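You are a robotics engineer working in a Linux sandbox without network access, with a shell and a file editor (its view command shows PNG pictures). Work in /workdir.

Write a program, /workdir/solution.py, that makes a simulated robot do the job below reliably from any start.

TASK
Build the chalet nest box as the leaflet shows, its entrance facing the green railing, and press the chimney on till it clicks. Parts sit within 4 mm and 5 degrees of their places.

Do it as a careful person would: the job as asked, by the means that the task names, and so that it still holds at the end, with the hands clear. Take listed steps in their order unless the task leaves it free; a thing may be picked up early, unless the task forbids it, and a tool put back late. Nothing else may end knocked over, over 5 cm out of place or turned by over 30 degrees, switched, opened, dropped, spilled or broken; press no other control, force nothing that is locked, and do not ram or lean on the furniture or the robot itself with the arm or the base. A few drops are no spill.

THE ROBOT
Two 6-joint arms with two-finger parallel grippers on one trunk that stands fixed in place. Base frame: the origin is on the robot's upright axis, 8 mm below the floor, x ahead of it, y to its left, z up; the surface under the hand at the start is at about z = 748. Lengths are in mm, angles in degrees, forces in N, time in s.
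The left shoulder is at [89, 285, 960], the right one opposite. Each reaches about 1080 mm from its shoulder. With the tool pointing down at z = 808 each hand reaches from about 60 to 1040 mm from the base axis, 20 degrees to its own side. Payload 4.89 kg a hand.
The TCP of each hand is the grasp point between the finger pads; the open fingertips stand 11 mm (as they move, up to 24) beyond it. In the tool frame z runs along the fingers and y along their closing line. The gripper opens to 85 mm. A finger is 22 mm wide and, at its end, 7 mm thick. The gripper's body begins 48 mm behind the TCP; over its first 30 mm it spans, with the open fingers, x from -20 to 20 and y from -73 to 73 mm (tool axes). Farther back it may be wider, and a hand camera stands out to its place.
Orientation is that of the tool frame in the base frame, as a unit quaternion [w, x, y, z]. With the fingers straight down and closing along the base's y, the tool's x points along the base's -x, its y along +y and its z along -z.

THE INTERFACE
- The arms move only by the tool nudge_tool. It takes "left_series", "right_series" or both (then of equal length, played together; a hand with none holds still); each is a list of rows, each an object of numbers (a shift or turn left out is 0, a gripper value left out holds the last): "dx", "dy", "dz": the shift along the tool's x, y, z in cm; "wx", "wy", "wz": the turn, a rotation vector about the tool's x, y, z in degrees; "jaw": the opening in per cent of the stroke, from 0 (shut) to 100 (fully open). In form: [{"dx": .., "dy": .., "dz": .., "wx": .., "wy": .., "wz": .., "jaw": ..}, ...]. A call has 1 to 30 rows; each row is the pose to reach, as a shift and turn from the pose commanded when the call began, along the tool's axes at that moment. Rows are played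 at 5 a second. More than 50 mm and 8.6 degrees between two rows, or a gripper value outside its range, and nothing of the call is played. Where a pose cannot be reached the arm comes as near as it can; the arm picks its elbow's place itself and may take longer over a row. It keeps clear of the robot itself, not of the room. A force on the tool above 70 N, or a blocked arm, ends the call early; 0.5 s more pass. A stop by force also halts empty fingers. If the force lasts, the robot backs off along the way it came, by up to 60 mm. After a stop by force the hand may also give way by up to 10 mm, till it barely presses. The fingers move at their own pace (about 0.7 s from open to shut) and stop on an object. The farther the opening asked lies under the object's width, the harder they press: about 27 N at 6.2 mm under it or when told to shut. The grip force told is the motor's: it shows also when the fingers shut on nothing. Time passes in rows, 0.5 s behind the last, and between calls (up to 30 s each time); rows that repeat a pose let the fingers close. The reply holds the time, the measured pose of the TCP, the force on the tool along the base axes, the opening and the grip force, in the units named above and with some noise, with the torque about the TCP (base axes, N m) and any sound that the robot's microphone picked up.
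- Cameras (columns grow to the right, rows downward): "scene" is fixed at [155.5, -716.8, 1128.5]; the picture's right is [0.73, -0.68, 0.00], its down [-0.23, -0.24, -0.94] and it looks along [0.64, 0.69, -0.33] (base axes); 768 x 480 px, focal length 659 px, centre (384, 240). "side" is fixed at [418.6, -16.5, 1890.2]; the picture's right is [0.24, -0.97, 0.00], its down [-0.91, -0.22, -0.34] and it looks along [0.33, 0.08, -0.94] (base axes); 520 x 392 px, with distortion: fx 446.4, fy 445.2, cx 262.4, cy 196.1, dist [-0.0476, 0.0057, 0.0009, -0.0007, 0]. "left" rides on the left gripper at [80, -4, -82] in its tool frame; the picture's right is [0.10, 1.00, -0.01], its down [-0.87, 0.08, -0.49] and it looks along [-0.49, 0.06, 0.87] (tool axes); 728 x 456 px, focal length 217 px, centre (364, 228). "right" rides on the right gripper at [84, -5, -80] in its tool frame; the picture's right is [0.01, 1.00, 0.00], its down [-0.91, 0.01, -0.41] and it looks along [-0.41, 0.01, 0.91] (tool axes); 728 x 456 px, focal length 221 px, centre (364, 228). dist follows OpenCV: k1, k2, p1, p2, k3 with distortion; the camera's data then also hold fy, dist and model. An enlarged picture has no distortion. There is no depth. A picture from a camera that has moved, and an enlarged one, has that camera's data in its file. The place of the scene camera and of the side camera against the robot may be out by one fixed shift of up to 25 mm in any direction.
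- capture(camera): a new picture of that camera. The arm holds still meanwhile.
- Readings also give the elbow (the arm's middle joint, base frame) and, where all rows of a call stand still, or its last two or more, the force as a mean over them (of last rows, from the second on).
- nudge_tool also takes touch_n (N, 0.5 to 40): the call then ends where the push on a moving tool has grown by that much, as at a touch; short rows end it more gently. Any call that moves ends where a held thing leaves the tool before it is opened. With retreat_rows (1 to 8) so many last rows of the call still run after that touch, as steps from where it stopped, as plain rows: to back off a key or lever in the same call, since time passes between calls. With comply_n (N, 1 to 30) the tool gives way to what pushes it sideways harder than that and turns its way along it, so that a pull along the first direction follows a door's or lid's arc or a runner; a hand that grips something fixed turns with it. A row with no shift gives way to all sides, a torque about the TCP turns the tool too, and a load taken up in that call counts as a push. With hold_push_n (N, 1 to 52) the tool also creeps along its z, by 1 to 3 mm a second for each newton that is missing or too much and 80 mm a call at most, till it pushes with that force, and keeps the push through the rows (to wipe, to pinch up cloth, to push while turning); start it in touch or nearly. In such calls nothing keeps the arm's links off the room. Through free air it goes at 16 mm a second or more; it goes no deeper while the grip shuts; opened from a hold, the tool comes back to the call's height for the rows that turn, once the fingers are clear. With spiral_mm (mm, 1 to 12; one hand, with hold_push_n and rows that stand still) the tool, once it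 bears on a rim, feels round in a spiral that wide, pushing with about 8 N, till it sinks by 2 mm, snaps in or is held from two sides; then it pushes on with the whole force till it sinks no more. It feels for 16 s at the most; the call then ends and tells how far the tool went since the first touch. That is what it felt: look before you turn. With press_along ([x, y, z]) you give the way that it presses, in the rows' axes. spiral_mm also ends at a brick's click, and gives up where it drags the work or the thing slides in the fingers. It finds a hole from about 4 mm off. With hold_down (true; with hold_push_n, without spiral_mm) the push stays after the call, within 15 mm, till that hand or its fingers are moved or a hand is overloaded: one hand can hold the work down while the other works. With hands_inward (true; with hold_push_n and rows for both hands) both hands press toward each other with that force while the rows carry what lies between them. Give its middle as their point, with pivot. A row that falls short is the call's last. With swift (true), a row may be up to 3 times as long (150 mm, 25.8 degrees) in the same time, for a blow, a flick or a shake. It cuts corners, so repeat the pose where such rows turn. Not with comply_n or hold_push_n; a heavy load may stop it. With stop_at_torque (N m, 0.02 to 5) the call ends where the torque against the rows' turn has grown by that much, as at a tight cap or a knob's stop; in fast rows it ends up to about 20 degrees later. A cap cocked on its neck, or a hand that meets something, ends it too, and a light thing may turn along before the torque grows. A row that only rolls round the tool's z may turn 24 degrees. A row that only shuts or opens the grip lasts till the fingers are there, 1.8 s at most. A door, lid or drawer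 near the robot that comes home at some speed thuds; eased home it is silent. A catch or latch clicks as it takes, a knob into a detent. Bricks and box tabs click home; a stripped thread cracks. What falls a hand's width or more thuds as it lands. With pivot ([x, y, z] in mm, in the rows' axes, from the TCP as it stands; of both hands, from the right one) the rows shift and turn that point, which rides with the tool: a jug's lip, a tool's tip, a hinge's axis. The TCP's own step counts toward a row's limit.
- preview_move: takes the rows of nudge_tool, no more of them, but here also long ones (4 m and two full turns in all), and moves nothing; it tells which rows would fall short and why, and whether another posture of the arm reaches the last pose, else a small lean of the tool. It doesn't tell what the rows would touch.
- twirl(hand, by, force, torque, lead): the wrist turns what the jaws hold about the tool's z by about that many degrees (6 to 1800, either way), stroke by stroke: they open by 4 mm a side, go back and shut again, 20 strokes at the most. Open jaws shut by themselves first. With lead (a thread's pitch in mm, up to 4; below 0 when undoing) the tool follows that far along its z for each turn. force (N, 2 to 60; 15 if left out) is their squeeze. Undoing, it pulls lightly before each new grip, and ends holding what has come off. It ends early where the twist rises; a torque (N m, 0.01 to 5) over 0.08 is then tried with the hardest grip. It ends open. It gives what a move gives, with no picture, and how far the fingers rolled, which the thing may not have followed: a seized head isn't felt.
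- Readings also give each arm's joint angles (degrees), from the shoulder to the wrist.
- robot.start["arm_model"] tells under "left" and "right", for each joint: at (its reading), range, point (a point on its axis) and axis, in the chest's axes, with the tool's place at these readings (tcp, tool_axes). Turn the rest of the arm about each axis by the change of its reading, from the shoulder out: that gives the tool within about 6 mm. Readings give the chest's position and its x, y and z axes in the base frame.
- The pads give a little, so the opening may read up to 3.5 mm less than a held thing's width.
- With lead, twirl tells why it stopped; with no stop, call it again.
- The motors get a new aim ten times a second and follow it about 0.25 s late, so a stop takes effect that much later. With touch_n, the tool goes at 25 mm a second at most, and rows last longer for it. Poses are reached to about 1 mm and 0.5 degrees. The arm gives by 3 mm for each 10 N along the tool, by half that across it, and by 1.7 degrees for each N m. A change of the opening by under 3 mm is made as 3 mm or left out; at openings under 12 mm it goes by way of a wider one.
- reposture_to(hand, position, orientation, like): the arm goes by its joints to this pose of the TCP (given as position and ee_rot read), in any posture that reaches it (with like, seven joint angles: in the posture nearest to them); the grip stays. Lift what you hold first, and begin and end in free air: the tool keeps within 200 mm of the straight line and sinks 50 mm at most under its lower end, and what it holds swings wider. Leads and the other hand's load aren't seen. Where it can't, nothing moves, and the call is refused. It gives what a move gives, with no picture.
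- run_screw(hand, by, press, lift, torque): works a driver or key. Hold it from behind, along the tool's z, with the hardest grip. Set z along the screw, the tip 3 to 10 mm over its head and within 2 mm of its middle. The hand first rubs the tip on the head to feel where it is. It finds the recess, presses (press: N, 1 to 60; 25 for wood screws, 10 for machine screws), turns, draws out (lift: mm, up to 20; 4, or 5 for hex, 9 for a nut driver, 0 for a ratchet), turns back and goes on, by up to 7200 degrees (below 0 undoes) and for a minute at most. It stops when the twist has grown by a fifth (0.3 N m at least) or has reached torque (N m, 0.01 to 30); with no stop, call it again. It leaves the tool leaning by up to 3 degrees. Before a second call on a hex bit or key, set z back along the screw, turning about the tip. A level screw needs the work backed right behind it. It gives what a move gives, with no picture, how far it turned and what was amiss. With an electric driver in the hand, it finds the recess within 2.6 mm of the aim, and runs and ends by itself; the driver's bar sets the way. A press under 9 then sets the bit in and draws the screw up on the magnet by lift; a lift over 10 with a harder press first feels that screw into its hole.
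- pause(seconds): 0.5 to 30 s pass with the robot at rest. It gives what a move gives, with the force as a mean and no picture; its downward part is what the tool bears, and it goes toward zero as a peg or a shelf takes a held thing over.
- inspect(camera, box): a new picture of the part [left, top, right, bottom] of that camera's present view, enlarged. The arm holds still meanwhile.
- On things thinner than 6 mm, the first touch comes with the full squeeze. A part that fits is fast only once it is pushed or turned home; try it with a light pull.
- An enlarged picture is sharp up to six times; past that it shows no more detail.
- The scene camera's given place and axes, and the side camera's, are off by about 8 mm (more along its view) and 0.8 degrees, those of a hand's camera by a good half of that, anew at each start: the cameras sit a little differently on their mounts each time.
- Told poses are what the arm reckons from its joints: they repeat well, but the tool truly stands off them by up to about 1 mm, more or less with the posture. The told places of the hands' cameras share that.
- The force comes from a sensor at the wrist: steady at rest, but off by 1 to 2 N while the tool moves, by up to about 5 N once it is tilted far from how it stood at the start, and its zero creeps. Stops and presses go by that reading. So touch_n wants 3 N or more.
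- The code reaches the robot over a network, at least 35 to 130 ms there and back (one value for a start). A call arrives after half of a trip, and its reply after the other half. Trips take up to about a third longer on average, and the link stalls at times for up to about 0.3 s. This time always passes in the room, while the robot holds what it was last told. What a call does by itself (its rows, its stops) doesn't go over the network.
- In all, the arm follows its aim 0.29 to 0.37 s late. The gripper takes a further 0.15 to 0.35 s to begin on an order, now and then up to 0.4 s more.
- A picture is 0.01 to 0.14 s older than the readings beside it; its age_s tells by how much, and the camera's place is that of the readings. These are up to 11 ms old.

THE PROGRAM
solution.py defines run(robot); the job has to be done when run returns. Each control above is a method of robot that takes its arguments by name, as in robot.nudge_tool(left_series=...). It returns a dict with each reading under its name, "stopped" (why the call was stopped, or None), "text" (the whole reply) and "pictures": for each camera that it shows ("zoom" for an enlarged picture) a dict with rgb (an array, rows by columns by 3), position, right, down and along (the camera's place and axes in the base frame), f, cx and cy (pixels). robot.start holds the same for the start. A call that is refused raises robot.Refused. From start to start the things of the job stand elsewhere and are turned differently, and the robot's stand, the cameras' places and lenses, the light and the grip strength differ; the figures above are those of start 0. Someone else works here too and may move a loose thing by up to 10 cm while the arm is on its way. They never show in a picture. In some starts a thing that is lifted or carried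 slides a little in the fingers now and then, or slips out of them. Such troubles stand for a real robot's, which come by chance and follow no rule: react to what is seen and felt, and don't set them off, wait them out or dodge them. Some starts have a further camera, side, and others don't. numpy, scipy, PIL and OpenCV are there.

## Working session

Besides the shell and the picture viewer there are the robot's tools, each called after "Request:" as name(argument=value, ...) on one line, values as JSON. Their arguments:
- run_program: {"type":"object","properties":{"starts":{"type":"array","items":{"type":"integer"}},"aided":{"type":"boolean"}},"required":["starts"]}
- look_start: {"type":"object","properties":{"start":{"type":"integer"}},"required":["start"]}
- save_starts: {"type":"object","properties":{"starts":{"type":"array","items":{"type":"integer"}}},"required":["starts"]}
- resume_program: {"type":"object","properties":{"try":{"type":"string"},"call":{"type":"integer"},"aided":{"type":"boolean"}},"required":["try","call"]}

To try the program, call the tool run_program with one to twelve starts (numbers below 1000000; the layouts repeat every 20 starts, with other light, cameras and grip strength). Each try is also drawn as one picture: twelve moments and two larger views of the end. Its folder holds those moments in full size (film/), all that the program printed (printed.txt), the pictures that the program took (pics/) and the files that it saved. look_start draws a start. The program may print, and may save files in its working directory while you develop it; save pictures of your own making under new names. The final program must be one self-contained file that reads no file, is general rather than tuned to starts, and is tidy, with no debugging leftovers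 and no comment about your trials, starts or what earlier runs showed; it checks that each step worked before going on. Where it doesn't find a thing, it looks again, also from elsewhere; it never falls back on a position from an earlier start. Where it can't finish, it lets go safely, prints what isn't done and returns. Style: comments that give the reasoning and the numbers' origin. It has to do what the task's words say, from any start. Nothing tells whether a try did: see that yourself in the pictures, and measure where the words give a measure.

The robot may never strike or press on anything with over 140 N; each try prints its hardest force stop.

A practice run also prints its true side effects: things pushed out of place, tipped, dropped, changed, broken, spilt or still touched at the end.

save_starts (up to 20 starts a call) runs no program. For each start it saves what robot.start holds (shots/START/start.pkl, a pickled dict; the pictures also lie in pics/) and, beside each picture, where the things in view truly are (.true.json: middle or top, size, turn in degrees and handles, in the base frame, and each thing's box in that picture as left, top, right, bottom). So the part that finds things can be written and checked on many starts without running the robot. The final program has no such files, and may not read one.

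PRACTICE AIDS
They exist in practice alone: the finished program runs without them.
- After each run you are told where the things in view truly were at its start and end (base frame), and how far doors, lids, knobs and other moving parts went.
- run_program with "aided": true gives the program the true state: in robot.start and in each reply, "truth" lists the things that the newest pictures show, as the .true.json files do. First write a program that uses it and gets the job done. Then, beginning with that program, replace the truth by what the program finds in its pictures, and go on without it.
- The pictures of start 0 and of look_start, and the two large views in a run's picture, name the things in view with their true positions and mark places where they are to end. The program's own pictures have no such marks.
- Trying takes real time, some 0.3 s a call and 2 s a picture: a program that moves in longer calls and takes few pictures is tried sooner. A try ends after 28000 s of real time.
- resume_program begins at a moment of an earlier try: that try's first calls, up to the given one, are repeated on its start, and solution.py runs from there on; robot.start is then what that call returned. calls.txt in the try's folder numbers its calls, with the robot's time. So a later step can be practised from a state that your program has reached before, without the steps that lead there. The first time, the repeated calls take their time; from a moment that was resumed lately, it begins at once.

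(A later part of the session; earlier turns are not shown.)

```bash
cd /workdir && ls && wc -l src/*.py && cat dev/drops.py && cat dev/hook.py && cat dev/sm.py
```

```text
dev
exp
pics
runs
shots
solution.py
src
start0
v
   259 src/10_geometry.py
   127 src/20_kit.py
   260 src/30_vision.py
   403 src/40_search.py
   127 src/45_fallen.py
   183 src/50_arms.py
   254 src/60_plans.py
   225 src/70_bench.py
   449 src/80_job.py
  2287 total

HARDEST=125
_play=Arm.play; _D={'done':set(),'B':None,'plan':{}}
_wrap(Bench,'survey',lambda B,r,b:_D.update(B=B,rng=np.random.default_rng(int(B.table[0,3]*1000))))
def _drop(self,poses,gap=None,**k):
    B=_D['B']
    if B and self.held and not k and gap is None:
        f=_sys._getframe(1); names=[]
        while f: names.append(f.f_code.co_name); f=f.f_back
        n=len(B.built); rng=_D['rng']
        if n not in _D['plan']: _D['plan'][n]=rng.choice(['no','pick','seat'],p=[.66,.12,.22] if n<10 else [.45,.2,.35])
        w=_D['plan'][n]
        if w in names and (w=='pick' or 'fly' in names):
            _D['plan'][n]='no'; i=int(rng.integers(0,len(poses)))
            if w=='pick': _play(self,poses[:i+1])
            elif i: _play(self,poses[:i])
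            held,self.held=self.held,None; at=held.at(self.pose@held.pose).middle
            _play(self,poses[i:i+(1 if w=='pick' else 4)],self.gap+14)
            print('DROP',held.kind,w,at.round(),'over floor' if B.over_floor(held.at(self.pose@held.pose)) else '')
            raise Trouble('dropped',held.at(self.pose@held.pose).middle)
    return _play(self,poses,gap,**k)
Arm.play=_drop


# ---- dev hooks ----
import time as _t, pickle as _pk, sys as _sys
np.set_printoptions(suppress=True,precision=1,linewidth=200)
_S={'n':0,'pics':[],'log':[]}
def _wrap(cls,name,after=None,before=None):
    f=getattr(cls,name)
    def g(self,*a,**k):
        b=before(self,*a,**k) if before else None
        r=f(self,*a,**k)
        if after: after(self,r,b,*a,**k)
        return r
    setattr(cls,name,g)
def _bl(B): return [(b.kind,b.pose.copy()) for b in B]
def _state(B):
    return dict(n=_S['n'],mount=[c.mount for c in [a.camera for a in B.arms]+[B.scene_camera]],grey=[c.grey for c in [a.camera for a in B.arms]+[B.scene_camera]],scale=B.kit and B.kit.scale,table=B.table,floor=B.floor and B.floor.pose,loose=_bl(B.loose),built=_bl(B.built),leafsize=B.furniture and B.furniture[0].shape.high[1],leaflet=B.furniture and B.furniture[0].pose,
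      held=[a.held and _bl([a.held])[0] for a in B.arms],aim=[a.aim for a in B.arms],reading=[{k:v for k,v in a.reading.items() if k.startswith(a.hand)} for a in B.arms])
def _pic(B,r,b,*a,**k):
    s=_state(B); s['cam']=([a.camera for a in B.arms]+[B.scene_camera]).index(r.camera); s['by']=_sys._getframe(2).f_code.co_name; _pk.dump(s,open('states.pkl','ab'))
_wrap(Bench,'look',_pic); _wrap(Bench,'watch',_pic)
_print=print
def print(*a): _print('[%d]'%_S['n'],*a,file=open('log.txt','a'))
def _sv(B,r,b):
    print('survey scale %.3f'%B.kit.scale,'table',as_six(B.table)[[0,1,2,5]],'leaflet',as_six(inverse(B.table)@B.furniture[0].pose)[[0,1,5]],'missing',B.missing(),[as_six(c.mount) for c in [a.camera for a in B.arms]+[B.scene_camera]],'cpu %.0f'%_t.process_time())
_wrap(Bench,'survey',_sv)
_wrap(Bench,'take_stock',lambda B,r,b,P: print('stock: missing',B.missing(),'new',[(p.kind,p.middle.round(),p.pose[2,:3].round(1),'%.2f'%support(p,best_pictures(P,p,4),without(B.loose,p)+B.box())) for p in B.loose if p not in b],'gone',[(p.kind,p.middle) for p in b if p not in B.loose]),lambda B,*a,**k:list(B.loose))
_wrap(Builder,'pick',lambda B,r,b,p,*a:print('  picked d',as_six(inverse(b)@p.part.pose),'gap',p.arm.gap,'sup %.2f'%_S['sup']),lambda B,p,*a:(print('PICK',p.part.kind,p.part.middle,p.arm.hand,'cost %.0f pitch %.0f lean %d gap %.0f'%(p.cost,np.degrees(np.arcsin(p.hold.tool[2,0])),p.lean,p.gap),p.hold.tool[:3,3]),p.part.pose)[1])
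_wrap(Builder,'measure',lambda B,r,b,arm,*a:print('  meas floor',as_six(inverse(b[0])@B.floor.pose)[[0,1,2,5]],'held',as_six(inverse(b[1])@arm.held.pose),'sup %.2f'%_S['sup'],'box',_S.get('box')),lambda B,arm,*a:(B.floor.pose,arm.held.pose))
_wrap(Bench,'follow_box',lambda B,r,b,*a:_S.update(box='%.2f'%np.mean(_S['log'])),lambda B,*a:_S['log'].clear())
_wrap(Builder,'sight',lambda B,r,b,*a:print('  sight',r,*['%.2f'%x for x in _S['log']]),lambda B,*a:_S['log'].clear())
_wrap(Builder,'lower',lambda B,r,b,arm,place,span:print('  down',B.offset(arm,place),'aim',min([as_six(inverse(B.steps_left()[0][1]@t)@place)[[0,1,5]] for t in twists(arm.held.kind)],key=lambda s:abs(s[2])),'F',arm.force,r))
_wrap(Builder,'confirm',lambda B,r,b,kind,place,*a:print('  confirm %.2f'%_S['sup'],as_six(inverse(B.floor.pose@place)@_S['body'].pose),'box',_S['box'],'' if len(B.built)>b else 'NOT BUILT'),lambda B,*a:len(B.built))
for _n in ('hand_over','set_aside','press_chimney'): _wrap(Builder,_n,None,lambda B,*a,_n=_n:print(_n.upper()))
_wrap(Builder,'take',None,lambda B,p:p.arm or print('GET_AT',p.part.kind,p.part.middle))
def _pl(A,r,b,*a,**k):
    x=[l for l in A.reading['text'].split('\n') if not l.startswith(('left','right','chest','t:')) and 'as much as was asked' not in l]
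    if x: print('  !!',x)
_wrap(Arm,'play',_pl)
_support=joint_support
def joint_support(*a,**k):
    _S['sup']=_support(*a,**k); _S['body']=a[0][0]; _S['log'].append(_S['sup']); return _S['sup']
class _R:
    def __init__(s,r): s.r=r; s.start=r.start; s.Refused=r.Refused
    def __getattr__(s,n):
        def f(**k): _S['n']+=1; return getattr(s.r,n)(**k)
        return f
_run=run
def run(robot): _run(_R(robot)); print('END cpu %.0f'%_t.process_time())

import os,sys,glob,re,numpy as np
for d in sorted([x for a in sys.argv[1:] for x in glob.glob('runs/'+(a.replace('_','_start') if '_' in a else a+'_*'))],key=lambda d:(d[5:8],int(d.split('start')[1]))):
    try: L=open(d+'/log.txt').read().split('\n')
    except OSError: print(d,'no log'); continue
    g=lambda p:[float(m) for l in L for m in re.findall(p,l)] or [9]
    print('==',d[5:],'scale',g(r'scale (\S+)')[0],'min sight %.2f meas %.2f box %.2f conf %.2f'%(min(g(r'sight True (\S+)')),min(g(r'meas.*sup (\S+)')),min(g(r'box (0\S+)')),min(g(r'confirm (\S+)'))),'downs',sum(' down [' in l for l in L),'maxcost %d'%max(g(r'cost (\d+)')),'snap'*sum('snap' in l for l in L),'BUILT'*any('is built' in l for l in L))
    last=''; O=[]
    for l in L:
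        l=re.sub(r' +',' ',l).replace('array','').replace('np.float64','').replace('; going on from there','').replace('[ ','[').replace('(','').replace(')','').replace("'",'')
        if 'PICK' in l:
            l=last=l.split(' gap')[0].replace(' pitch -0','').replace(' lean 0','')
            if float(re.search(r'cost (\d+)',l)[1])<200: continue
        elif ' down [' in l:
            z=float(l.split('down [')[1].split()[2])
            if z<2.2: continue
            if O and ' rim ' in O[-1] and not last: O[-1]+=' %.0f'%z; continue
            l=l.split()[0]+' '+' '.join(last.split()[2:4])+' rim %.0f'%z; last=''
        elif not l or re.search(r'sight True|] dropped|missing \[\] new \[\] gone \[\]|picked d|meas floor|survey.*missing \[\]|PRESS_CH|END cpu|is built|heard: snap\]',l) or ('confirm' in l and 'NOT' not in l): continue
        if last and last!=l: O.append(last)
        last=''
        if not O or O[-1].split()[1:]!=l.split()[1:]: O.append(l[:200])
    for l in O if len(O)<int(os.environ.get('N',24)) else O[:int(os.environ.get('N',24))-6]+['...']+O[-4:]: print('  ',l)
```

```bash
cd /workdir && cat src/80_job.py
```

```text
# ======================================================================================
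# Building
# ======================================================================================

TOUCH = 4.0    # N: just over the 2 N by which the force of a moving tool may be off
HARDEST = 180  # the cost of setting a part in with about 65 degrees of pitch, at the end of the reach
PATIENCE = 20  # rounds of moving or looking that may pass without another part being built in


class Builder(Bench):
    def steps_left(self):
        return [step for step in self.kit.steps if not any(body.pose is step[1] for body in self.built)]

    def next_place(self, part):
        return next(place for kind, place in self.steps_left() if kind == part.kind)

    def grown_box(self, place=None):
        """The box as it will stand when it is that place's turn, or else when it is finished."""
        before = itertools.takewhile(lambda step: step[1] is not place, self.kit.steps)
        return [self.floor] + [self.kit.body(kind, self.floor.pose @ pose) for kind, pose in before]

    def turn_floor(self):
        """If a roof slope would be out of reach, turn the bare floor by a sill, by as little as will do."""
        def turned(yaw, pose):
            return turned_about(self.floor.middle, yaw * UP, pose)

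        def cost(yaw):
            return hardest_placing(self.arms, self.kit, self.floor.at(turned(yaw, self.floor.pose)), self.furniture)

        if cost(0) < HARDEST:
            return
        yaw = next((yaw for yaw in (10, -10, 15, -15, 20, -20, 25, -25) if cost(yaw) < 0.7 * HARDEST), 0)
        for part in self.loose:
            if self.floor.at(turned(yaw, self.floor.pose)).distance(apply(part.pose, part.shape.edge)).min() < 4:
                self.take(self.plan(part))
                self.set_aside(self.holder())
                raise Trouble(f"the {part.kind} was in the floor's way")
        gap = 2 * THICK[1] + 2 * SPARE
        tools = [self.floor.pose @ self.kit.scaled(shift(x, 0, DECK + 4)) @ turn(z=90 * way) @ turn(y=180)
                 @ shift(z=-fingertip(14)) for x in (CORNER_X, -CORNER_X) for way in (1, -1)]
        arm, tool = min(itertools.product(self.arms, tools), key=lambda option: sum(
            access_cost(option[0], turned(one, option[1]), HOVER * UP, gap, self.furniture) for one in (0, yaw)))
        self.travel(arm, shift(z=HOVER) @ tool, gap)
        if not arm.go(tool, step=5, touch_n=TOUCH + 1):
            arm.grip(0)
            arm.play([turned(one, tool) for one in np.linspace(0, yaw, 20)])
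            arm.grip(gap)
            self.floor.pose = turned(yaw, self.floor.pose)
        arm.move(shift(z=HOVER) @ arm.aim)
        pictures = self.look_round(self.floor.middle)
        self.follow_box(pictures, self.standing(), (8, 8, 0, 0, 0, 6))
        self.take_stock(pictures)

    # ---- taking a part ----

    def plan(self, part, goal=None, gone=None):
        """How to take the part as things stand, or as they would with another part gone."""
        outline = apply(part.pose, part.shape.edge)
        lifted = np.vstack([outline + rise * UP for rise in range(6, 70, 8)])
        pinned = any(other.distance(lifted).min() < min(other.distance(outline).min(), 0) - 3
                     for other in self.loose if other not in (part, gone))
        return plan_transfer([] if pinned else self.arms, self.kit, part, goal,
                             [body for body in self.obstacles() if body not in (part, gone)])

    def later_cost(self, part, place, goal=None):
        return plan_transfer(self.arms, self.kit, part, goal, self.furniture + self.grown_box(place)).cost

    def rescues(self, kind):
        """Plans to take the parts of later kinds that the growing box would shut in."""
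        for part in self.loose:
            if part.kind != kind and self.floor.distance([part.middle])[0] < 150:
                later = self.later_cost(part, self.next_place(part))
                if later > 150 and (plan := self.plan(part)).cost < later / 4:
                    yield plan

    def choose(self, kind):
        """Which part to take next, and how; the like parts left over have to suit the later places."""
        if kind in self.missing():
            self.take_stock(self.look_over_table(np.array([-400, -130, 130, 420]) + self.dice.uniform(-60, 60, 4)))
        parts = sorted(filter(self.over_floor, self.loose), key=lambda part: part.middle[2])[-1:]
        if not parts:    # nothing lies on the box
            for plan in self.rescues(kind):
                return plan
            parts = [part for part in self.loose if part.kind == kind]
        if not parts:
            raise Trouble(f"no {kind} is to be seen", self.floor.middle)
        place, *later = [place for one, place in self.steps_left() if one == kind]
        plans = [self.plan(part, self.floor.pose @ place if part.kind == kind else None) for part in parts]
        # Where no single hold serves, the part has to be passed on or set down in between.
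        for i, part in enumerate(parts):
            if plans[i].arm is None:
                plan = self.plan(part)
                plans[i] = plan._replace(cost=plan.cost + NO_WAY)
        costs = [[2 * plan.cost for plan in plans]]    # what is hard now may be easy once its neighbours are gone
        costs += [[self.later_cost(part, one, self.floor.pose @ one) for part in parts] for one in later[:len(parts) - 1]]
        return plans[linear_sum_assignment(costs)[1][0]]

    def holder(self):
        return next((arm for arm in self.arms if arm.held), None)

    def take(self, plan):
        """Take the part up; if it cannot be had as it lies, take its neighbour, or else push it out."""
        if plan.arm:
            return self.pick(plan)
        part = plan.part
        outline = apply(part.pose, part.shape.edge)
        for neighbour in sorted(without(self.loose, part), key=lambda one: one.distance(outline).min())[:3]:
            if self.plan(part, gone=neighbour).arm and (plan := self.plan(neighbour)).arm:
                return self.pick(plan)
        _, arm, tool, stroke = plan_shove(self.arms, self.kit, part, self.table, without(self.obstacles(), part))
        if arm is None:
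            raise Trouble(f"no hand can get at the {part.kind}", part.middle)
        self.travel(arm, tool @ shift(z=-HOVER))
        arm.grip(0)
        if not arm.go(tool, step=5, touch_n=TOUCH + 1):
            arm.go(shift(*stroke) @ tool, step=5, touch_n=TOUCH + 1)
            arm.move(shift(*-8 * unit(stroke)) @ arm.aim)
        arm.move(arm.aim @ shift(z=-HOVER))
        self.loose.remove(part)
        raise Trouble(f"the {part.kind} had to be pushed free", part.middle + stroke / 2)

    def sight(self, arm, part):
        """Refit the part in a picture from close by.  Whether it is still there."""
        pictures, others = [self.look(arm)], without(self.standing(), part) + self.box()
        seen = fit(part, pictures, others, [1.5, 1.5, 0.3, 0.01, 0.01, 0.7], (3, 3, 0, 0, 0, 0))
        score, best = likeliest(self.kit, seen, pictures, others)
        if score > SURE and best is seen:
            part.pose = seen.pose
        return part.pose is seen.pose

    def shut_on(self, arm, part, tool, hold):
        """Shut the fingers, which stand at about that pose.  Whether they have the part."""
        arm.grip(0)
        if abs(arm.gap - hold.width) < 4:
            # The pads square the part; what the arm missed its aim by remains in the other directions.
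            miss = as_six(inverse(arm.pose) @ tool) * [1, 0, 1, 0, 1, 0]
            arm.held, arm.skew = part.at(motion(miss) @ inverse(hold.tool)), 0
        return arm.held is not None

    def pick(self, plan):
        """Take the part up.  It may be moved while the hand is on its way, so look twice on the way down."""
        arm, part = plan.arm, plan.part
        tool, way = taking(part, plan.hold, plan.lean)
        self.travel(arm, shift(*HOVER * way) @ tool, plan.gap)
        there = self.sight(arm, part)
        if there:
            arm.move(shift(*38 * way) @ taking(part, plan.hold, plan.lean)[0])
            there = self.sight(arm, part)
            tool, way = taking(part, plan.hold, plan.lean)
        there = there and not arm.go(tool, step=5, touch_n=TOUCH + 1) and self.shut_on(arm, part, tool, plan.hold)
        self.loose.remove(part)
        if not there:
            arm.grip(plan.gap)
            arm.move(shift(*HOVER * way) @ tool, step=25)
            raise Trouble(f"the {part.kind} was not to be had where it had been", part.middle)
        if part.kind == "roof board":    # its batten is too low for the pads to square it fully
            arm.skew = abs(plan.lean)
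        sunk = max(body.corners[:, 2].max() for body in self.box()) - part.corners[:, 2].min()
        arm.move(shift(*max(HOVER, (sunk + 15) * self.over_floor(part)) * way) @ tool, step=25)

    def let_go(self, arm, way):
        part, arm.held = arm.load(), None
        arm.grip(min(arm.gap + SPARE, STROKE))
        arm.move(shift(*way) @ arm.aim, step=15)
        return part

    def hand_over(self, giver):
        """Pass a part that is held by its edges to the other hand, which takes it by its faces."""
        taker = self.other(giver)
        # Between the shoulders, well inside the table's edge, and as low as there is room: it might slip.
        for height, y in itertools.product((130, 200, 270, 340), (0, 100, -100, 200, -200)):
            spot = np.array([self.table[0, 3] - 250, y, self.table[2, 3] + height])
            cost, pose, hold = plan_handover(giver, taker, self.kit, spot, self.obstacles())
            if cost < NO_WAY and min(body.distance([spot])[0] for body in self.box()) > 110:
                break
        else:
            raise Trouble(f"the hands cannot pass the {giver.held.kind}")
        self.travel(giver, pose)
        part = giver.load()
        if not self.fly(taker, part.pose @ shift(z=HOVER) @ hold.tool, hold.width + 2 * SPARE):
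            raise Trouble(f"the {taker.hand} hand finds no way to the other one")
        pictures = [self.look(arm) for arm in self.arms]
        part.pose = fit_motion([part], pictures, [], giver.pose @ shift(z=12), [5, 1, 5, 1, 4, 1],
                               (8, 0, 5, 0, 6, 0)) @ part.pose
        tool = part.pose @ hold.tool
        if taker.go(tool, step=5, touch_n=2 * TOUCH) or not self.shut_on(taker, part, tool, hold):
            taker.grip(hold.width + 2 * SPARE)
            taker.move(part.pose @ shift(z=HOVER) @ hold.tool)
            raise Trouble(f"the {taker.hand} hand missed the {part.kind}")
        self.let_go(giver, -HOVER * giver.aim[:3, 2])
        return taker

    def set_aside(self, arm):
        """Put the held part on a free spot, as near as can be to where both hands reach well."""
        part, obstacles = arm.held, self.furniture + self.loose + self.grown_box()
        spots = apply(self.table, lattice(range(-330, 151, 40), range(-520, 521, 40), [0]))
        spots = sorted(spots, key=lambda spot: np.linalg.norm(spot[:2] - HANDY))
        # It is stood upright if the hold allows that.
        rests = [resting(part.shape, turn(*roll)) for roll in ((0, 0), (90, 0), (-90, 0), (0, 90), (0, -90))]
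        rests = [rest for rest in rests if tilt(rest @ inverse(part.pose)) > 120]

        def free(there):
            """It keeps a finger's room from the other parts, and a hand's from the box."""
            outline, tool = apply(there.pose, part.shape.edge), shift(z=5) @ there.pose @ inverse(part.pose)
            return (to_table_edge(self.table, outline) > 25 and self.floor.distance(outline).min() > 60
                    and all(body.distance(outline).min() > 28 for body in self.standing())
                    and access_cost(arm, tool, HOVER * UP, arm.gap + SPARE, obstacles) < 60)

        options = (part.at(shift(*spot) @ turn(z=yaw) @ rest)
                   for rest, spot, yaw in itertools.product(rests, spots, self.dice.uniform(0, 30) + np.arange(0, 360, 30)))
        options = list(itertools.islice(filter(free, options), 16))
        if not options:
            raise Trouble(f"there is no free spot for the {part.kind}")
        # Best is a pose from which a single hold brings it to its place.
        place = self.next_place(part)
        there = next((one for one in options if self.later_cost(one, place, self.floor.pose @ place) < NO_WAY), options[0])
        self.travel(arm, shift(z=HOVER) @ there.pose @ inverse(part.pose))
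        self.measure(arm, 10)
        arm.go(shift(z=-6) @ there.pose @ inverse(part.pose), step=5, touch_n=2 * TOUCH)
        self.loose.append(there)
        self.let_go(arm, HOVER * UP)

    # ---- setting it in ----

    def side_view(self, point, others):
        """The scene camera's picture of the box and a point, laid true on the box."""
        side = self.watch((point + self.floor.middle) / 2, max(210, np.linalg.norm(point - self.floor.middle) / 2 + 130))
        self.anchor(side, self.box(), others, [3, 3, 6, 0.2, 0.2, 0.2], (3, 3, 0, 0, 0, 0))
        return side

    def measure(self, arm, slid):
        """Find the box, and the part in the fingers, in the same pictures: camera errors cancel."""
        part, close = arm.load(), self.look(arm)
        others = self.standing() + [Body(part.kind, part.shape, part.pose, margin=2)]
        if self.over_floor(part) and not self.follow_box([close], others):
            raise Trouble("the box is not where it was", self.floor.middle)
        side = self.side_view(part.middle, others)
        # Between the pads a part can only slide in their plane and turn about the closing line.
        others, skew = self.standing() + self.box(), arm.skew
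        doubt = [5, 0.5 + skew / 4, 5, 0.03 + skew / 2, 4, 0.03 + skew / 4]
        fits = [part.at(fit_motion([part], [close, side], others, arm.pose @ shift(z=12), doubt,
                                   (far, 0, far, skew, far, 0)) @ part.pose) for far in (slid, 2.5 * slid)]
        part = max(fits, key=lambda one: support(one, [close, side], others) + 0.05 * (one is fits[0]))
        # The side view has told its height and pitch.  A long part's place over the joint shows best from above.
        if JOINT_SPAN[part.kind]:
            moved = fit_motion([part], [close], others, part.pose, [3, 0.5, 1.5, 0.01, 0.01, 0.01], (3, 0, 0, 0, 0, 0))
            part.pose = part.pose @ shift(*(inverse(part.pose) @ moved @ part.pose)[:2, 3])
        seen = support(part, [close, side], others) > SURE
        if seen:
            arm.held.pose = inverse(arm.pose) @ part.pose
        return seen

    def over(self, arm, place, height):
        """The tool's pose that holds the part so high over its place."""
        return self.floor.pose @ place @ shift(z=height) @ inverse(arm.held.pose)

    def offset(self, arm, place):
        return as_six(inverse(self.floor.pose @ place) @ arm.load().pose)

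    def lower(self, arm, place, span):
        """Lower the part until it bears, and tell which of its two ends do."""
        force, moment = arm.force, arm.moment
        axes = (self.floor.pose @ place)[:3, :3]
        for _ in range(6):
            arm.go(self.over(arm, place, -3), step=3, touch_n=TOUCH)
            # The arm gives 3 mm for 10 N, and 10 N take a part over the rounded lip of a notch.
            arm.play([self.over(arm, place, self.offset(arm, place)[2] - 3.5)] * 3)
            push = (arm.force - force) @ axes[:, 2]
            if push > TOUCH or self.offset(arm, place)[2] < -2:
                break
        hand = inverse(arm.held.pose)[0, 3]
        bearing = hand - (arm.moment - moment) @ axes[:, 1] / max(push, TOUCH)
        return np.array([bearing < (hand + span) / 2, bearing > (hand - span) / 2]) | (span == 0)

    def seat(self, arm, place):
        """Lower the held part into its joint; where it lands on the rim, lift it and aim anew.

        Sliding it about on the rim would only drag the light parts under it along.
        """
        kind = arm.held.kind
        depth, span = JOINT_DEPTH[kind] * self.kit.scale, JOINT_SPAN[kind] * self.kit.scale
        if not self.reach(arm, self.over(arm, place, depth + ABOVE)):
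            return False
        self.park(self.other(arm))
        if not self.measure(arm, 10):
            return False
        mouths, aim = Mouths(span), np.zeros(3)
        for _ in range(10):
            aside = place @ shift(*aim[:2]) @ turn(z=aim[2])
            if arm.go(self.over(arm, aside, depth + 6), step=5, touch_n=2 * TOUCH):
                arm.move(self.over(arm, place, depth + HOVER))
                raise Trouble(f"something lies on the place of the {kind}", self.floor.middle)
            self.measure(arm, 4)
            arm.move(self.over(arm, aside, depth + 2.5), step=10)
            caught = self.lower(arm, aside, span)
            # The shallowest rim is 6 mm high.  The chimney may stop at its catch, half way down.
            height = self.offset(arm, place)[2]
            if height < (7 if kind == "chimney" else 4.5):
                arm.move(self.over(arm, aside, height))
                if kind == "chimney" or (caught.all() and height < 2.2):
                    return True
                # With one end on the rim it may have turned in the fingers.  The pictures tell.
                if self.measure(arm, 5) and self.sits(arm.load(), place, 3):
                    return True
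            aim = mouths.next_aim(self.offset(arm, place)[[0, 1, 5]], caught)
            arm.move(self.over(arm, aside, depth + 6), step=10)
        return False

    def sits(self, part, place, play):
        """Whether it is at its place, with neither joint more than `play` too high."""
        joints = np.outer((-1, 1), [JOINT_SPAN[part.kind], 0, 0])
        off = apply(inverse(self.floor.pose @ place) @ part.pose, joints) - joints
        return np.abs(off[:, :2]).max() < 4 and off[:, 2].max() < play

    def confirm(self, kind, place, pictures):
        """Whether the part is to be seen at its place.  It counts as built if it also sits right."""
        self.follow_box(pictures, self.standing() + [self.kit.body(kind, self.floor.pose @ place)])
        part, others = self.kit.body(kind, self.floor.pose @ place), self.standing() + self.box()
        pictures = pictures + [self.side_view(part.middle, self.standing() + [part])]
        seen = max((fit(part.at(part.pose @ shift(z=rise)), pictures, others, [3, 3, 3, 0.3, 3, 2], (2, 2, 7, 0, 7, 0))
                    for rise in (0, 14)), key=lambda body: support(body, pictures, others))
        if credit(seen, pictures, others) < FOUND:    # an empty place has edges and wood round it, too
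            return False
        # A part that rests on a rim is 6 mm or more too high at that end.  The chimney is yet to be pressed on.
        if self.sits(seen, place, 9 if kind == "chimney" else 4):
            self.built.append(self.kit.body(kind, place))
        else:
            self.loose.append(seen)
        return True

    def recheck(self, pictures):
        """Confirm anew the parts that nothing rests on, and those under any that fail."""
        while self.built:
            count, top = len(self.built), max(body.pose[2, 3] for body in self.built)
            for body in list(self.built):
                if body.kind == "roof board" or (body.pose[2, 3] > top - 1 and not self.clicked()):
                    self.built.remove(body)
                    self.confirm(body.kind, body.pose, pictures)
            if len(self.built) == count:
                break

    def clicked(self):
        return any(arm.clicks for arm in self.arms)

    def press_chimney(self):
        """Press on the cap with shut fingers, harder each time, until the catch has clicked."""
        chimney = self.grown_box()[-1]
        top = apply(chimney.pose, chimney.shape.high * UP)
        options = list(pokes(self.arms, top + 10 * UP, self.obstacles()))
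        if not options:
            raise Trouble("no hand reaches the chimney's cap")
        _, arm, tool = min(options, key=lambda option: option[0])
        tool = shift(z=-10) @ tool
        self.travel(arm, shift(z=30) @ tool)
        arm.grip(0)
        arm.go(shift(z=-3) @ tool, step=3, touch_n=TOUCH)
        for force in (20, 35, 52, 52):    # push fits take 5 to 45 N
            arm.play([arm.aim] * 15, hold_push_n=force, press_along=(-tool[2, :3]).tolist())
            arm.aim = arm.pose
            if self.clicked():
                break
        arm.move(shift(z=50) @ tool, step=10)
        if not self.clicked():
            raise Trouble("the chimney has not clicked", top)

    # ---- the job ----

    def advance(self, kind, place):
        """Do what brings the next part nearer to its place."""
        if not any(body.kind == "chimney" for body in self.built):
            for arm in self.arms:
                arm.clicks = 0
        if not self.holder():
            if not self.built and not any(map(self.over_floor, self.loose)):
                self.turn_floor()
            self.take(self.choose(kind))
        arm = self.holder()
        if abs(arm.held.pose[1, 2]) > 0.5 and arm.held.kind in FLAT_HOLDS:    # the fingers are on its foot and top
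            arm = self.hand_over(arm)
        if arm.held.kind != kind or any(map(self.over_floor, self.loose)):
            return self.set_aside(arm)
        hold = Hold(0, inverse(arm.held.pose), arm.gap - 2)
        cost, twist = placing_cost(arm, kind, self.floor.pose @ place, hold, self.obstacles())
        if cost >= NO_WAY or tilt(hold.tool) < 115:
            return self.set_aside(arm)
        if not self.seat(arm, place @ twist):
            self.set_aside(arm)
            raise Trouble(f"the {kind} would not go in", self.floor.middle)
        self.let_go(arm, (self.floor.pose @ place)[:3, 2] * (JOINT_DEPTH[kind] + ABOVE))
        if not self.confirm(kind, place, [self.look(arm)]):
            raise Trouble(f"the {kind} is not to be seen at its place", self.floor.middle)

    def look_again(self, spot):
        """See how things stand round a spot."""
        pictures = self.look_round(np.r_[spot[:2], self.table[2, 3]])
        at_box = self.floor.distance([np.r_[spot[:2], self.floor.middle[2]]])[0] < 60
        for kind, place in self.steps_left()[:1]:
            if at_box and kind in self.missing():    # it may have fallen into its place
                self.confirm(kind, place, pictures)
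        self.take_stock(pictures)
        if at_box:
            self.recheck(pictures)

    def build(self):
        """Go on from whatever is seen, for as long as that still leads anywhere."""
        self.survey()
        spot, most, rounds = None, 0, 0
        while rounds < PATIENCE:
            try:
                if spot is not None:
                    self.look_again(spot)
                elif self.steps_left():
                    self.advance(*self.steps_left()[0])
                else:
                    self.press_chimney()
                    self.look_again(self.floor.middle)
                    if not self.steps_left():
                        return
                spot = None
            except (Trouble, self.robot.Refused) as trouble:
                print(f"{trouble}; going on from there")
                spot = getattr(trouble, "spot", None)
            most, rounds = (len(self.built), 0) if len(self.built) > most else (most, rounds + 1)
        raise Trouble("no try has led further")

    def wind_up(self):
        """Leave the hands empty and clear of the work."""
        for arm in self.arms:
            with contextlib.suppress(Trouble, self.robot.Refused):
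                if arm.held:
                    self.set_aside(arm)
            with contextlib.suppress(Trouble, self.robot.Refused):
                if arm.held:    # then it is set down right here, on whatever is under it
                    drop = arm.load().corners[:, 2].min() - self.table[2, 3] + 6
                    arm.go(shift(z=-drop) @ arm.aim, step=5, touch_n=2 * TOUCH)
                    self.let_go(arm, HOVER * UP)
                self.park(arm)


def run(robot):
    builder = Builder(robot)
    try:
        builder.build()
        print("The nest box is built, and its chimney has clicked.")
    except (Trouble, robot.Refused) as trouble:
        left = [kind for kind, _ in builder.steps_left()] if builder.kit else ["everything"]
        print(f"Not finished: {trouble}. Still to do: {', '.join(left) or 'pressing the chimney home'}.")
    if builder.kit:
        builder.wind_up()
```

```bash
cd /workdir && cat src/70_bench.py; N=60 python dev/sm.py 021_17
```

```text
# ======================================================================================
# The bench: what stands where, kept up to date by looking
# ======================================================================================


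# The first views of the left hand as (x, y, yaw, tilt); the right hand's are their mirror image.
# They are taken 330 mm over the table, which is above the leaflet's top, and differ in heading
# and tilt so that the camera's error can be told from the scene.
FIRST_VIEWS = ((600, 300, 180, 0), (780, 300, 90, 15), (560, 290, 120, 22), (790, 200, 175, 5),
               (700, 190, 265, 8), (540, 260, 220, 12))


class Bench:
    def __init__(self, robot):
        self.robot = robot
        self.arms = [Arm(robot, hand) for hand in HANDS]
        self.scene_camera = Camera()
        self.dice = np.random.default_rng(0)    # so that a second look is taken from elsewhere
        self.kit = self.table = self.floor = None
        self.furniture, self.loose = [], []
        self.built = []    # bodies whose poses are given in the floor's frame

    def other(self, arm):
        return self.arms[1 - self.arms.index(arm)]

    def box(self):
        """The nest box as far as it is built."""
        return [self.floor] + [body.at(self.floor.pose @ body.pose) for body in self.built]

    def standing(self):
        """All that may hide a part, other than the box."""
        return self.furniture[:1] + self.loose

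    def obstacles(self):
        return self.furniture + self.loose + (self.box() if self.floor else [])

    def over_floor(self, part):
        return self.floor.shape.distance(apply(inverse(self.floor.pose), part.corners) * [1, 1, 0] + DECK / 2 * UP).min() < 0

    @staticmethod
    def loads(*arms):
        return [arm.load() for arm in arms if arm.held]

    # ---- moving through the air ----

    def fly(self, arm, goal, gap=None):
        """Take the hand to the goal.  Whether there is a way."""
        obstacles = self.obstacles() + [self.other(arm).as_body()] + self.loads(self.other(arm))
        for berth in (25, 12):
            poses = route(arm, goal, arm.gap if gap is None else max(gap, arm.gap), obstacles, berth)
            if poses is not None:
                if arm.play(poses, gap):
                    raise Trouble(arm.reading["stopped"], arm.pose[:3, 3])
                return True
        return False

    def reach(self, arm, goal, gap=None):
        """As fly, but the other hand makes way first."""
        self.park(self.other(arm), [goal])
        return self.fly(arm, goal, gap)

    def travel(self, arm, goal, gap=None):
        if not self.reach(arm, goal, gap):
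            raise Trouble(f"the {arm.hand} hand finds no free way")

    def parking_spots(self, arm):
        """High and to its own side, above the scene camera's view; then farther and farther back."""
        return [arm.posed([x, self.table[1, 3] * share + y * arm.side, self.table[2, 3] + z], -UP, 0)
                for x, y, z, share in ((550, 380, 420, 1), (420, 450, 480, 0.5), (290, 480, 520, 0))]

    def park(self, arm, goals=()):
        """Take the hand out of the way of the other one, which is bound for those goals."""
        busy = self.other(arm)
        keep_off = self.furniture + [busy.as_body(shift(z=rise) @ pose, 10) for pose in [busy.aim, *goals]
                                     for rise in (0, 80)]
        spots = np.array(self.parking_spots(arm))
        for spot in spots[np.argsort(-np.minimum(arm.clearance(spots, STROKE, keep_off, arm.held), 35), kind="stable")]:
            if np.linalg.norm(arm.aim[:3, 3] - spot[:3, 3]) < 20 or self.fly(arm, spot):
                return

    # ---- taking pictures ----

    def look(self, arm):
        """A hand camera's whole view."""
        rows, columns = self.robot.start["pictures"][arm.hand]["rgb"].shape[:2]
        data = self.robot.inspect(camera=arm.hand, box=[0, 0, columns, rows])["pictures"]["zoom"]
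        return Picture(data, arm.camera, [arm.gripper(), self.other(arm).gripper()])

    def watch(self, point, half_width):
        """The scene camera's view of the room round a point, enlarged."""
        whole = Picture(self.robot.start["pictures"]["scene"], self.scene_camera)
        pixel, depth = whole.project(point)
        half = whole.size * np.clip(half_width * whole.focal / depth / whole.size[0], 1 / 12, 1 / 2)
        pixel = np.clip(pixel, half, whole.size - half)
        box = np.r_[pixel - half, pixel + half].round().astype(int).tolist()
        data = self.robot.inspect(camera="scene", box=box)["pictures"]["zoom"]
        screens = [body for arm in self.arms for body in (arm.gripper(), arm.as_body(smallest=25, share=0.65))]
        return Picture(data, self.scene_camera, screens)

    def glance(self, point, azimuth, slant=25.0, distance=330.0):
        """A picture of the point from that side, or from as near to it as a hand can get."""
        arm = min(self.arms, key=lambda one: abs(one.base[1] - point[1]) + 400 * bool(one.held))
        for draw_in, rise in itertools.product(range(0, 320, 45), (0, 80)):
            eye = point + distance * (turn(z=azimuth) @ turn(y=slant))[:3, 2] + rise * UP
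            eye[:2] += draw_in * unit(arm.base + [300, 0, 0] - eye)[:2]
            # Past the fingers, the camera's view centres 12 degrees off the tool's axis.
            poses = np.array([shift(*eye) @ turn(*swing(-UP, point - eye)) @ turn(z=yaw) @ turn(y=192)
                              @ shift(-82, 4, 81) for yaw in range(0, 360, 30)])
            poses = poses[arm.reaches(poses) & (arm.clearance(poses, STROKE, self.obstacles(), arm.held) > 30)]
            if len(poses) and self.reach(arm, poses[np.abs(arm.roll(poses)).argmin()], None if arm.held else STROKE):
                picture = self.look(arm)
                picture.screens += self.loads(arm)
                return [picture]
        return []

    def look_round(self, point):
        first = self.dice.uniform(20, 70)
        pictures = [picture for side in range(0, 360, 90) for picture in self.glance(point, first + side)]
        if not pictures:
            raise Trouble("no hand can get to where it has to look")
        return pictures

    def look_over_table(self, ys):
        return [picture for y in ys for x, azimuth in ((-120, 180), (150, 0))
                for picture in self.glance(apply(self.table, [x, y, 0]), azimuth + 60 * np.sign(x * y), 12, 390)]

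    # ---- finding things ----

    def survey(self):
        """Calibrate the cameras and find the table, the floor and the parts."""
        pictures = []
        for x, y, yaw, tilt in FIRST_VIEWS:
            for arm in self.arms:
                arm.go(shift(x, 25 + y * arm.side, TOLD_LEVEL + 330) @ turn(z=yaw * arm.side) @ turn(x=180)
                       @ turn(y=tilt), gap=STROKE)
                pictures.append(self.look(arm))
        for arm in self.arms:
            arm.camera.grey = table_hue([picture for picture in pictures if picture.camera is arm.camera])
        calibrate(pictures)
        self.table = find_table(pictures, table_level(pictures))
        self.furniture = furniture_at(self.table, find_leaflet(pictures, self.table))
        for ys in ((-380, 420), (-130, 130), (-260, 0, 260)):
            pictures += self.look_over_table(ys)
            occupancy = Occupancy(pictures, self.table, self.standing())
            score, floor, kit = find_floor(pictures, occupancy)
            if score > BOX_SURE:
                break
        else:
            raise Trouble("the floor is not to be seen")
        (floor,), kit = adjust(pictures, [floor], kit, (4, 2.5))
        parts = find_standing(pictures, occupancy, kit, [kind for kind, _ in kit.steps], [floor] + self.standing())
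        (self.floor, *self.loose), self.kit = adjust(pictures, [floor] + parts, kit, (3, 2, 2))
        self.table[2, 3] = self.floor.pose[2, 3]
        self.search(pictures)
        self.set_up_scene_camera()

    def set_up_scene_camera(self):
        """Its place is told to some 40 mm only; the parts just found tell it better."""
        for arm in self.arms:
            self.park(arm)
        picture = self.watch(self.floor.middle, 330)
        bare = apply(self.floor.pose, lattice(range(-350, 350, 15), range(-350, 350, 15), [0]))
        bare = bare[picture.shows(bare, self.standing() + self.box())]
        self.scene_camera.grey = np.median(hue_of(picture.sample(picture.project(bare)[0][None])[0]), 0)
        self.anchor(picture, self.box() + self.loose, [], [30, 30, 20, 1.5, 1.5, 1], (60, 60, 0, 0, 0, 0))
        self.anchor(picture, self.box() + self.loose, [], [30, 30, 20, 1.5, 1.5, 1], (4, 4, 40, 0, 0, 2))

    def anchor(self, picture, bodies, others, doubt, search):
        """Shift the picture's camera so that the bodies show where they are known to be."""
        frame = shift(*bodies[0].middle - picture.eye) @ picture.pose
        moved = fit_motion(bodies, [picture], others, frame, doubt, search)
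        picture.camera.mount = inverse(picture.told) @ inverse(moved) @ picture.pose

    def missing(self):
        kinds = [kind for kind, _ in self.kit.steps]
        for body in self.built + self.loose + self.loads(*self.arms):
            kinds.remove(body.kind)
        return kinds

    def search(self, pictures):
        """Look for the missing parts; each one that is found may explain what hid another."""
        while self.missing():
            found = find_anyhow(pictures, self.table, self.kit, self.missing(), self.standing() + self.box())
            if not found:
                break
            self.loose += found

    def follow_parts(self, pictures):
        """Refit the loose parts that these pictures show well, and forget those that are gone."""
        for part in list(self.loose):
            others = without(self.standing(), part) + self.box()
            views = [picture for picture in best_pictures(pictures, part, 4)
                     if np.linalg.norm(picture.eye - part.middle) < 500]
            if not well_seen(part, views, others):
                continue
            moved = fit(part, views, others, ON_TABLE / 5, (3, 3, 0, 0, 0, 2))
            if support(moved, views, others) > SURE:
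                part.pose = moved.pose
            else:
                self.loose.remove(part)

    def follow_box(self, pictures, others, search=(3, 3, 0, 0, 0, 0)):
        """Refit the box, which slides at a push of 5 N.  Whether it is still about where it was."""
        moved = fit_motion(self.box(), pictures, others, self.floor.pose, [2, 2, 0.3, 0.01, 0.01, 1], search)
        box = [body.at(moved @ body.pose) for body in self.box()]
        found = joint_support(box, pictures, others) > BOX_SURE
        if found:
            self.floor.pose = box[0].pose
        return found

    def take_stock(self, pictures):
        """Bring what is known up to date with these pictures."""
        views, before = best_pictures(pictures, self.floor, 4), self.floor.pose
        if np.mean([view.shows(self.floor.corners) for view in views]) > 0.5 and not self.follow_box(views, self.standing()):
            occupancy = Occupancy(pictures, self.table, self.furniture[:1])
            for pose in [before] + occupancy.candidates(self.floor.shape, shift(x=-15), [], 3, slack=12):
                self.floor.pose = pose
                if self.follow_box(views, self.standing(), (16, 16, 0, 0, 0, 6)):
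                    break
            else:
                self.floor.pose = before
        self.follow_parts(pictures)
        self.search(pictures)


== 021_start17 scale 0.954 min sight 0.52 meas 0.40 box 0.16 conf 0.14 downs 7 maxcost 1118  
   [36] survey scale 0.954 table [725.4 11.6 735.3 5.2] leaflet [211.3 -6.3 -0.3] missing [short log, short log, short log] [[4.5, -1.5, -2.5, -0. , 0. , -0.2], [2.2, 3.3, -3. , 0.1, 0.5, -0.2], [9.9, -6
   [59] PICK long log [628. 135.2 751.2] left cost 20
   [103] stock: missing [short log, short log] new [short log, [594., 188., 751.], [-0., 0., 1.], 0.58] gone []
   [103] PICK short log [665.3 278.3 754.2] left cost 18
   [142] stock: missing [short log] new [short log, [667., 224., 752.], [0., 0., 1.], 0.57] gone []
   [187] PICK long log [593.9 351.6 751.3] left cost 32
   [227] stock: missing [short log] new [] gone []
   [227] PICK short log [667. 223.9 751.7] left cost 20
   [266] stock: missing [short log] new [] gone []
   [266] no short log is to be seen
   [277] confirm 0.17 [-0.9 0.4 -3.1 -0. 0.1 0.4] box 0.48 NOT BUILT
   [277] stock: missing [] new [short log, [740., -340., 754.], [-0., 0., 1.], 0.62] gone []
   [278] confirm 0.34 [0.3 -0.1 -0.7 0.1 -0. 0.1] box 0.53 NOT BUILT
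   [298] stock: missing [short log, short log] new [] gone [short log, [740. , -339.9, 754.3]]
   [298] no short log is to be seen
   [308] confirm 0.30 [0.5 -0.2 -0.7 -0.1 0.2 0.1] box 0.49 NOT BUILT
   [308] stock: missing [short log] new [short log, [744., -356., 740.], [0. , -1. , 0.2], 0.52] gone []
   [328] stock: missing [short log, short log] new [] gone [short log, [743.7, -356.5, 739.9]]
   [328] no short log is to be seen
   [337] confirm 0.36 [0.2 -0. -0.5 0.1 -0.1 -0. ] box 0.51 NOT BUILT
   [337] stock: missing [short log] new [short log, [741., -345., 751.], [-0., 0., 1.], 0.61] gone []
   [357] stock: missing [short log] new [] gone []
   [357] PICK short log [741. -344.4 750.7] right cost 17
   [370] something lies on the place of the short log
   [380] confirm 0.29 [0.8 -0.5 -1.2 0.2 -0.4 0.3] box 0.52 NOT BUILT
   [380] stock: missing [short log] new [] gone []
   [388] something lies on the place of the short log
   [389] the short log slipped out of the fingers
   [397] stock: missing [short log] new [short log, [582., -393., 739.], [-0., -1., 0.], 0.53] gone []
   [415] stock: missing [short log] new [] gone []
   [415] PICK short log [581.7 -392.9 738.9] right cost 1118
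   [423] HAND_OVER
   [438] something lies on the place of the short log
   [448] confirm 0.30 [0.4 -0.2 0.2 0. 0. 0.1] box 0.52 NOT BUILT
   [448] stock: missing [short log] new [] gone []
   [456] something lies on the place of the short log
   [466] confirm 0.37 [0.9 -0.3 -0.2 0.2 -0. 0.2] box 0.55 NOT BUILT
   [466] stock: missing [short log] new [] gone []
   [474] something lies on the place of the short log
   [484] confirm 0.28 [1.1 -0. -0.3 0.2 -0.2 0. ] box 0.54 NOT BUILT
   [484] stock: missing [short log] new [] gone []
   [485] confirm 0.46 [0.2 0.5 -0.1 -0. 0. 0.1] box 0.38 NOT BUILT
   [487] SET_ASIDE
   [513] stock: missing [short log, short log, long log] new [] gone [short log, [516.3, -7.6, 754.4]]
   [513] PICK long log [878.4 -214.1 751.3] right cost 50
   [523] the box is not where it was
   [533] confirm 0.14 [-0. 2.6 4.2 -0.2 -3.4 0.7] box 0.16 NOT BUILT
   [533] stock: missing [short log, short log] new [long log, [769., -40., 815.], [-0. , 0.1, 1. ], 0.53] gone []
   [534] Not finished: no try has led further. Still to do: long log, short log, short log, long log, long log, entrance gable, plain gable, ridge beam, roof board, roof board, chimney.
   [535] SET_ASIDE
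```

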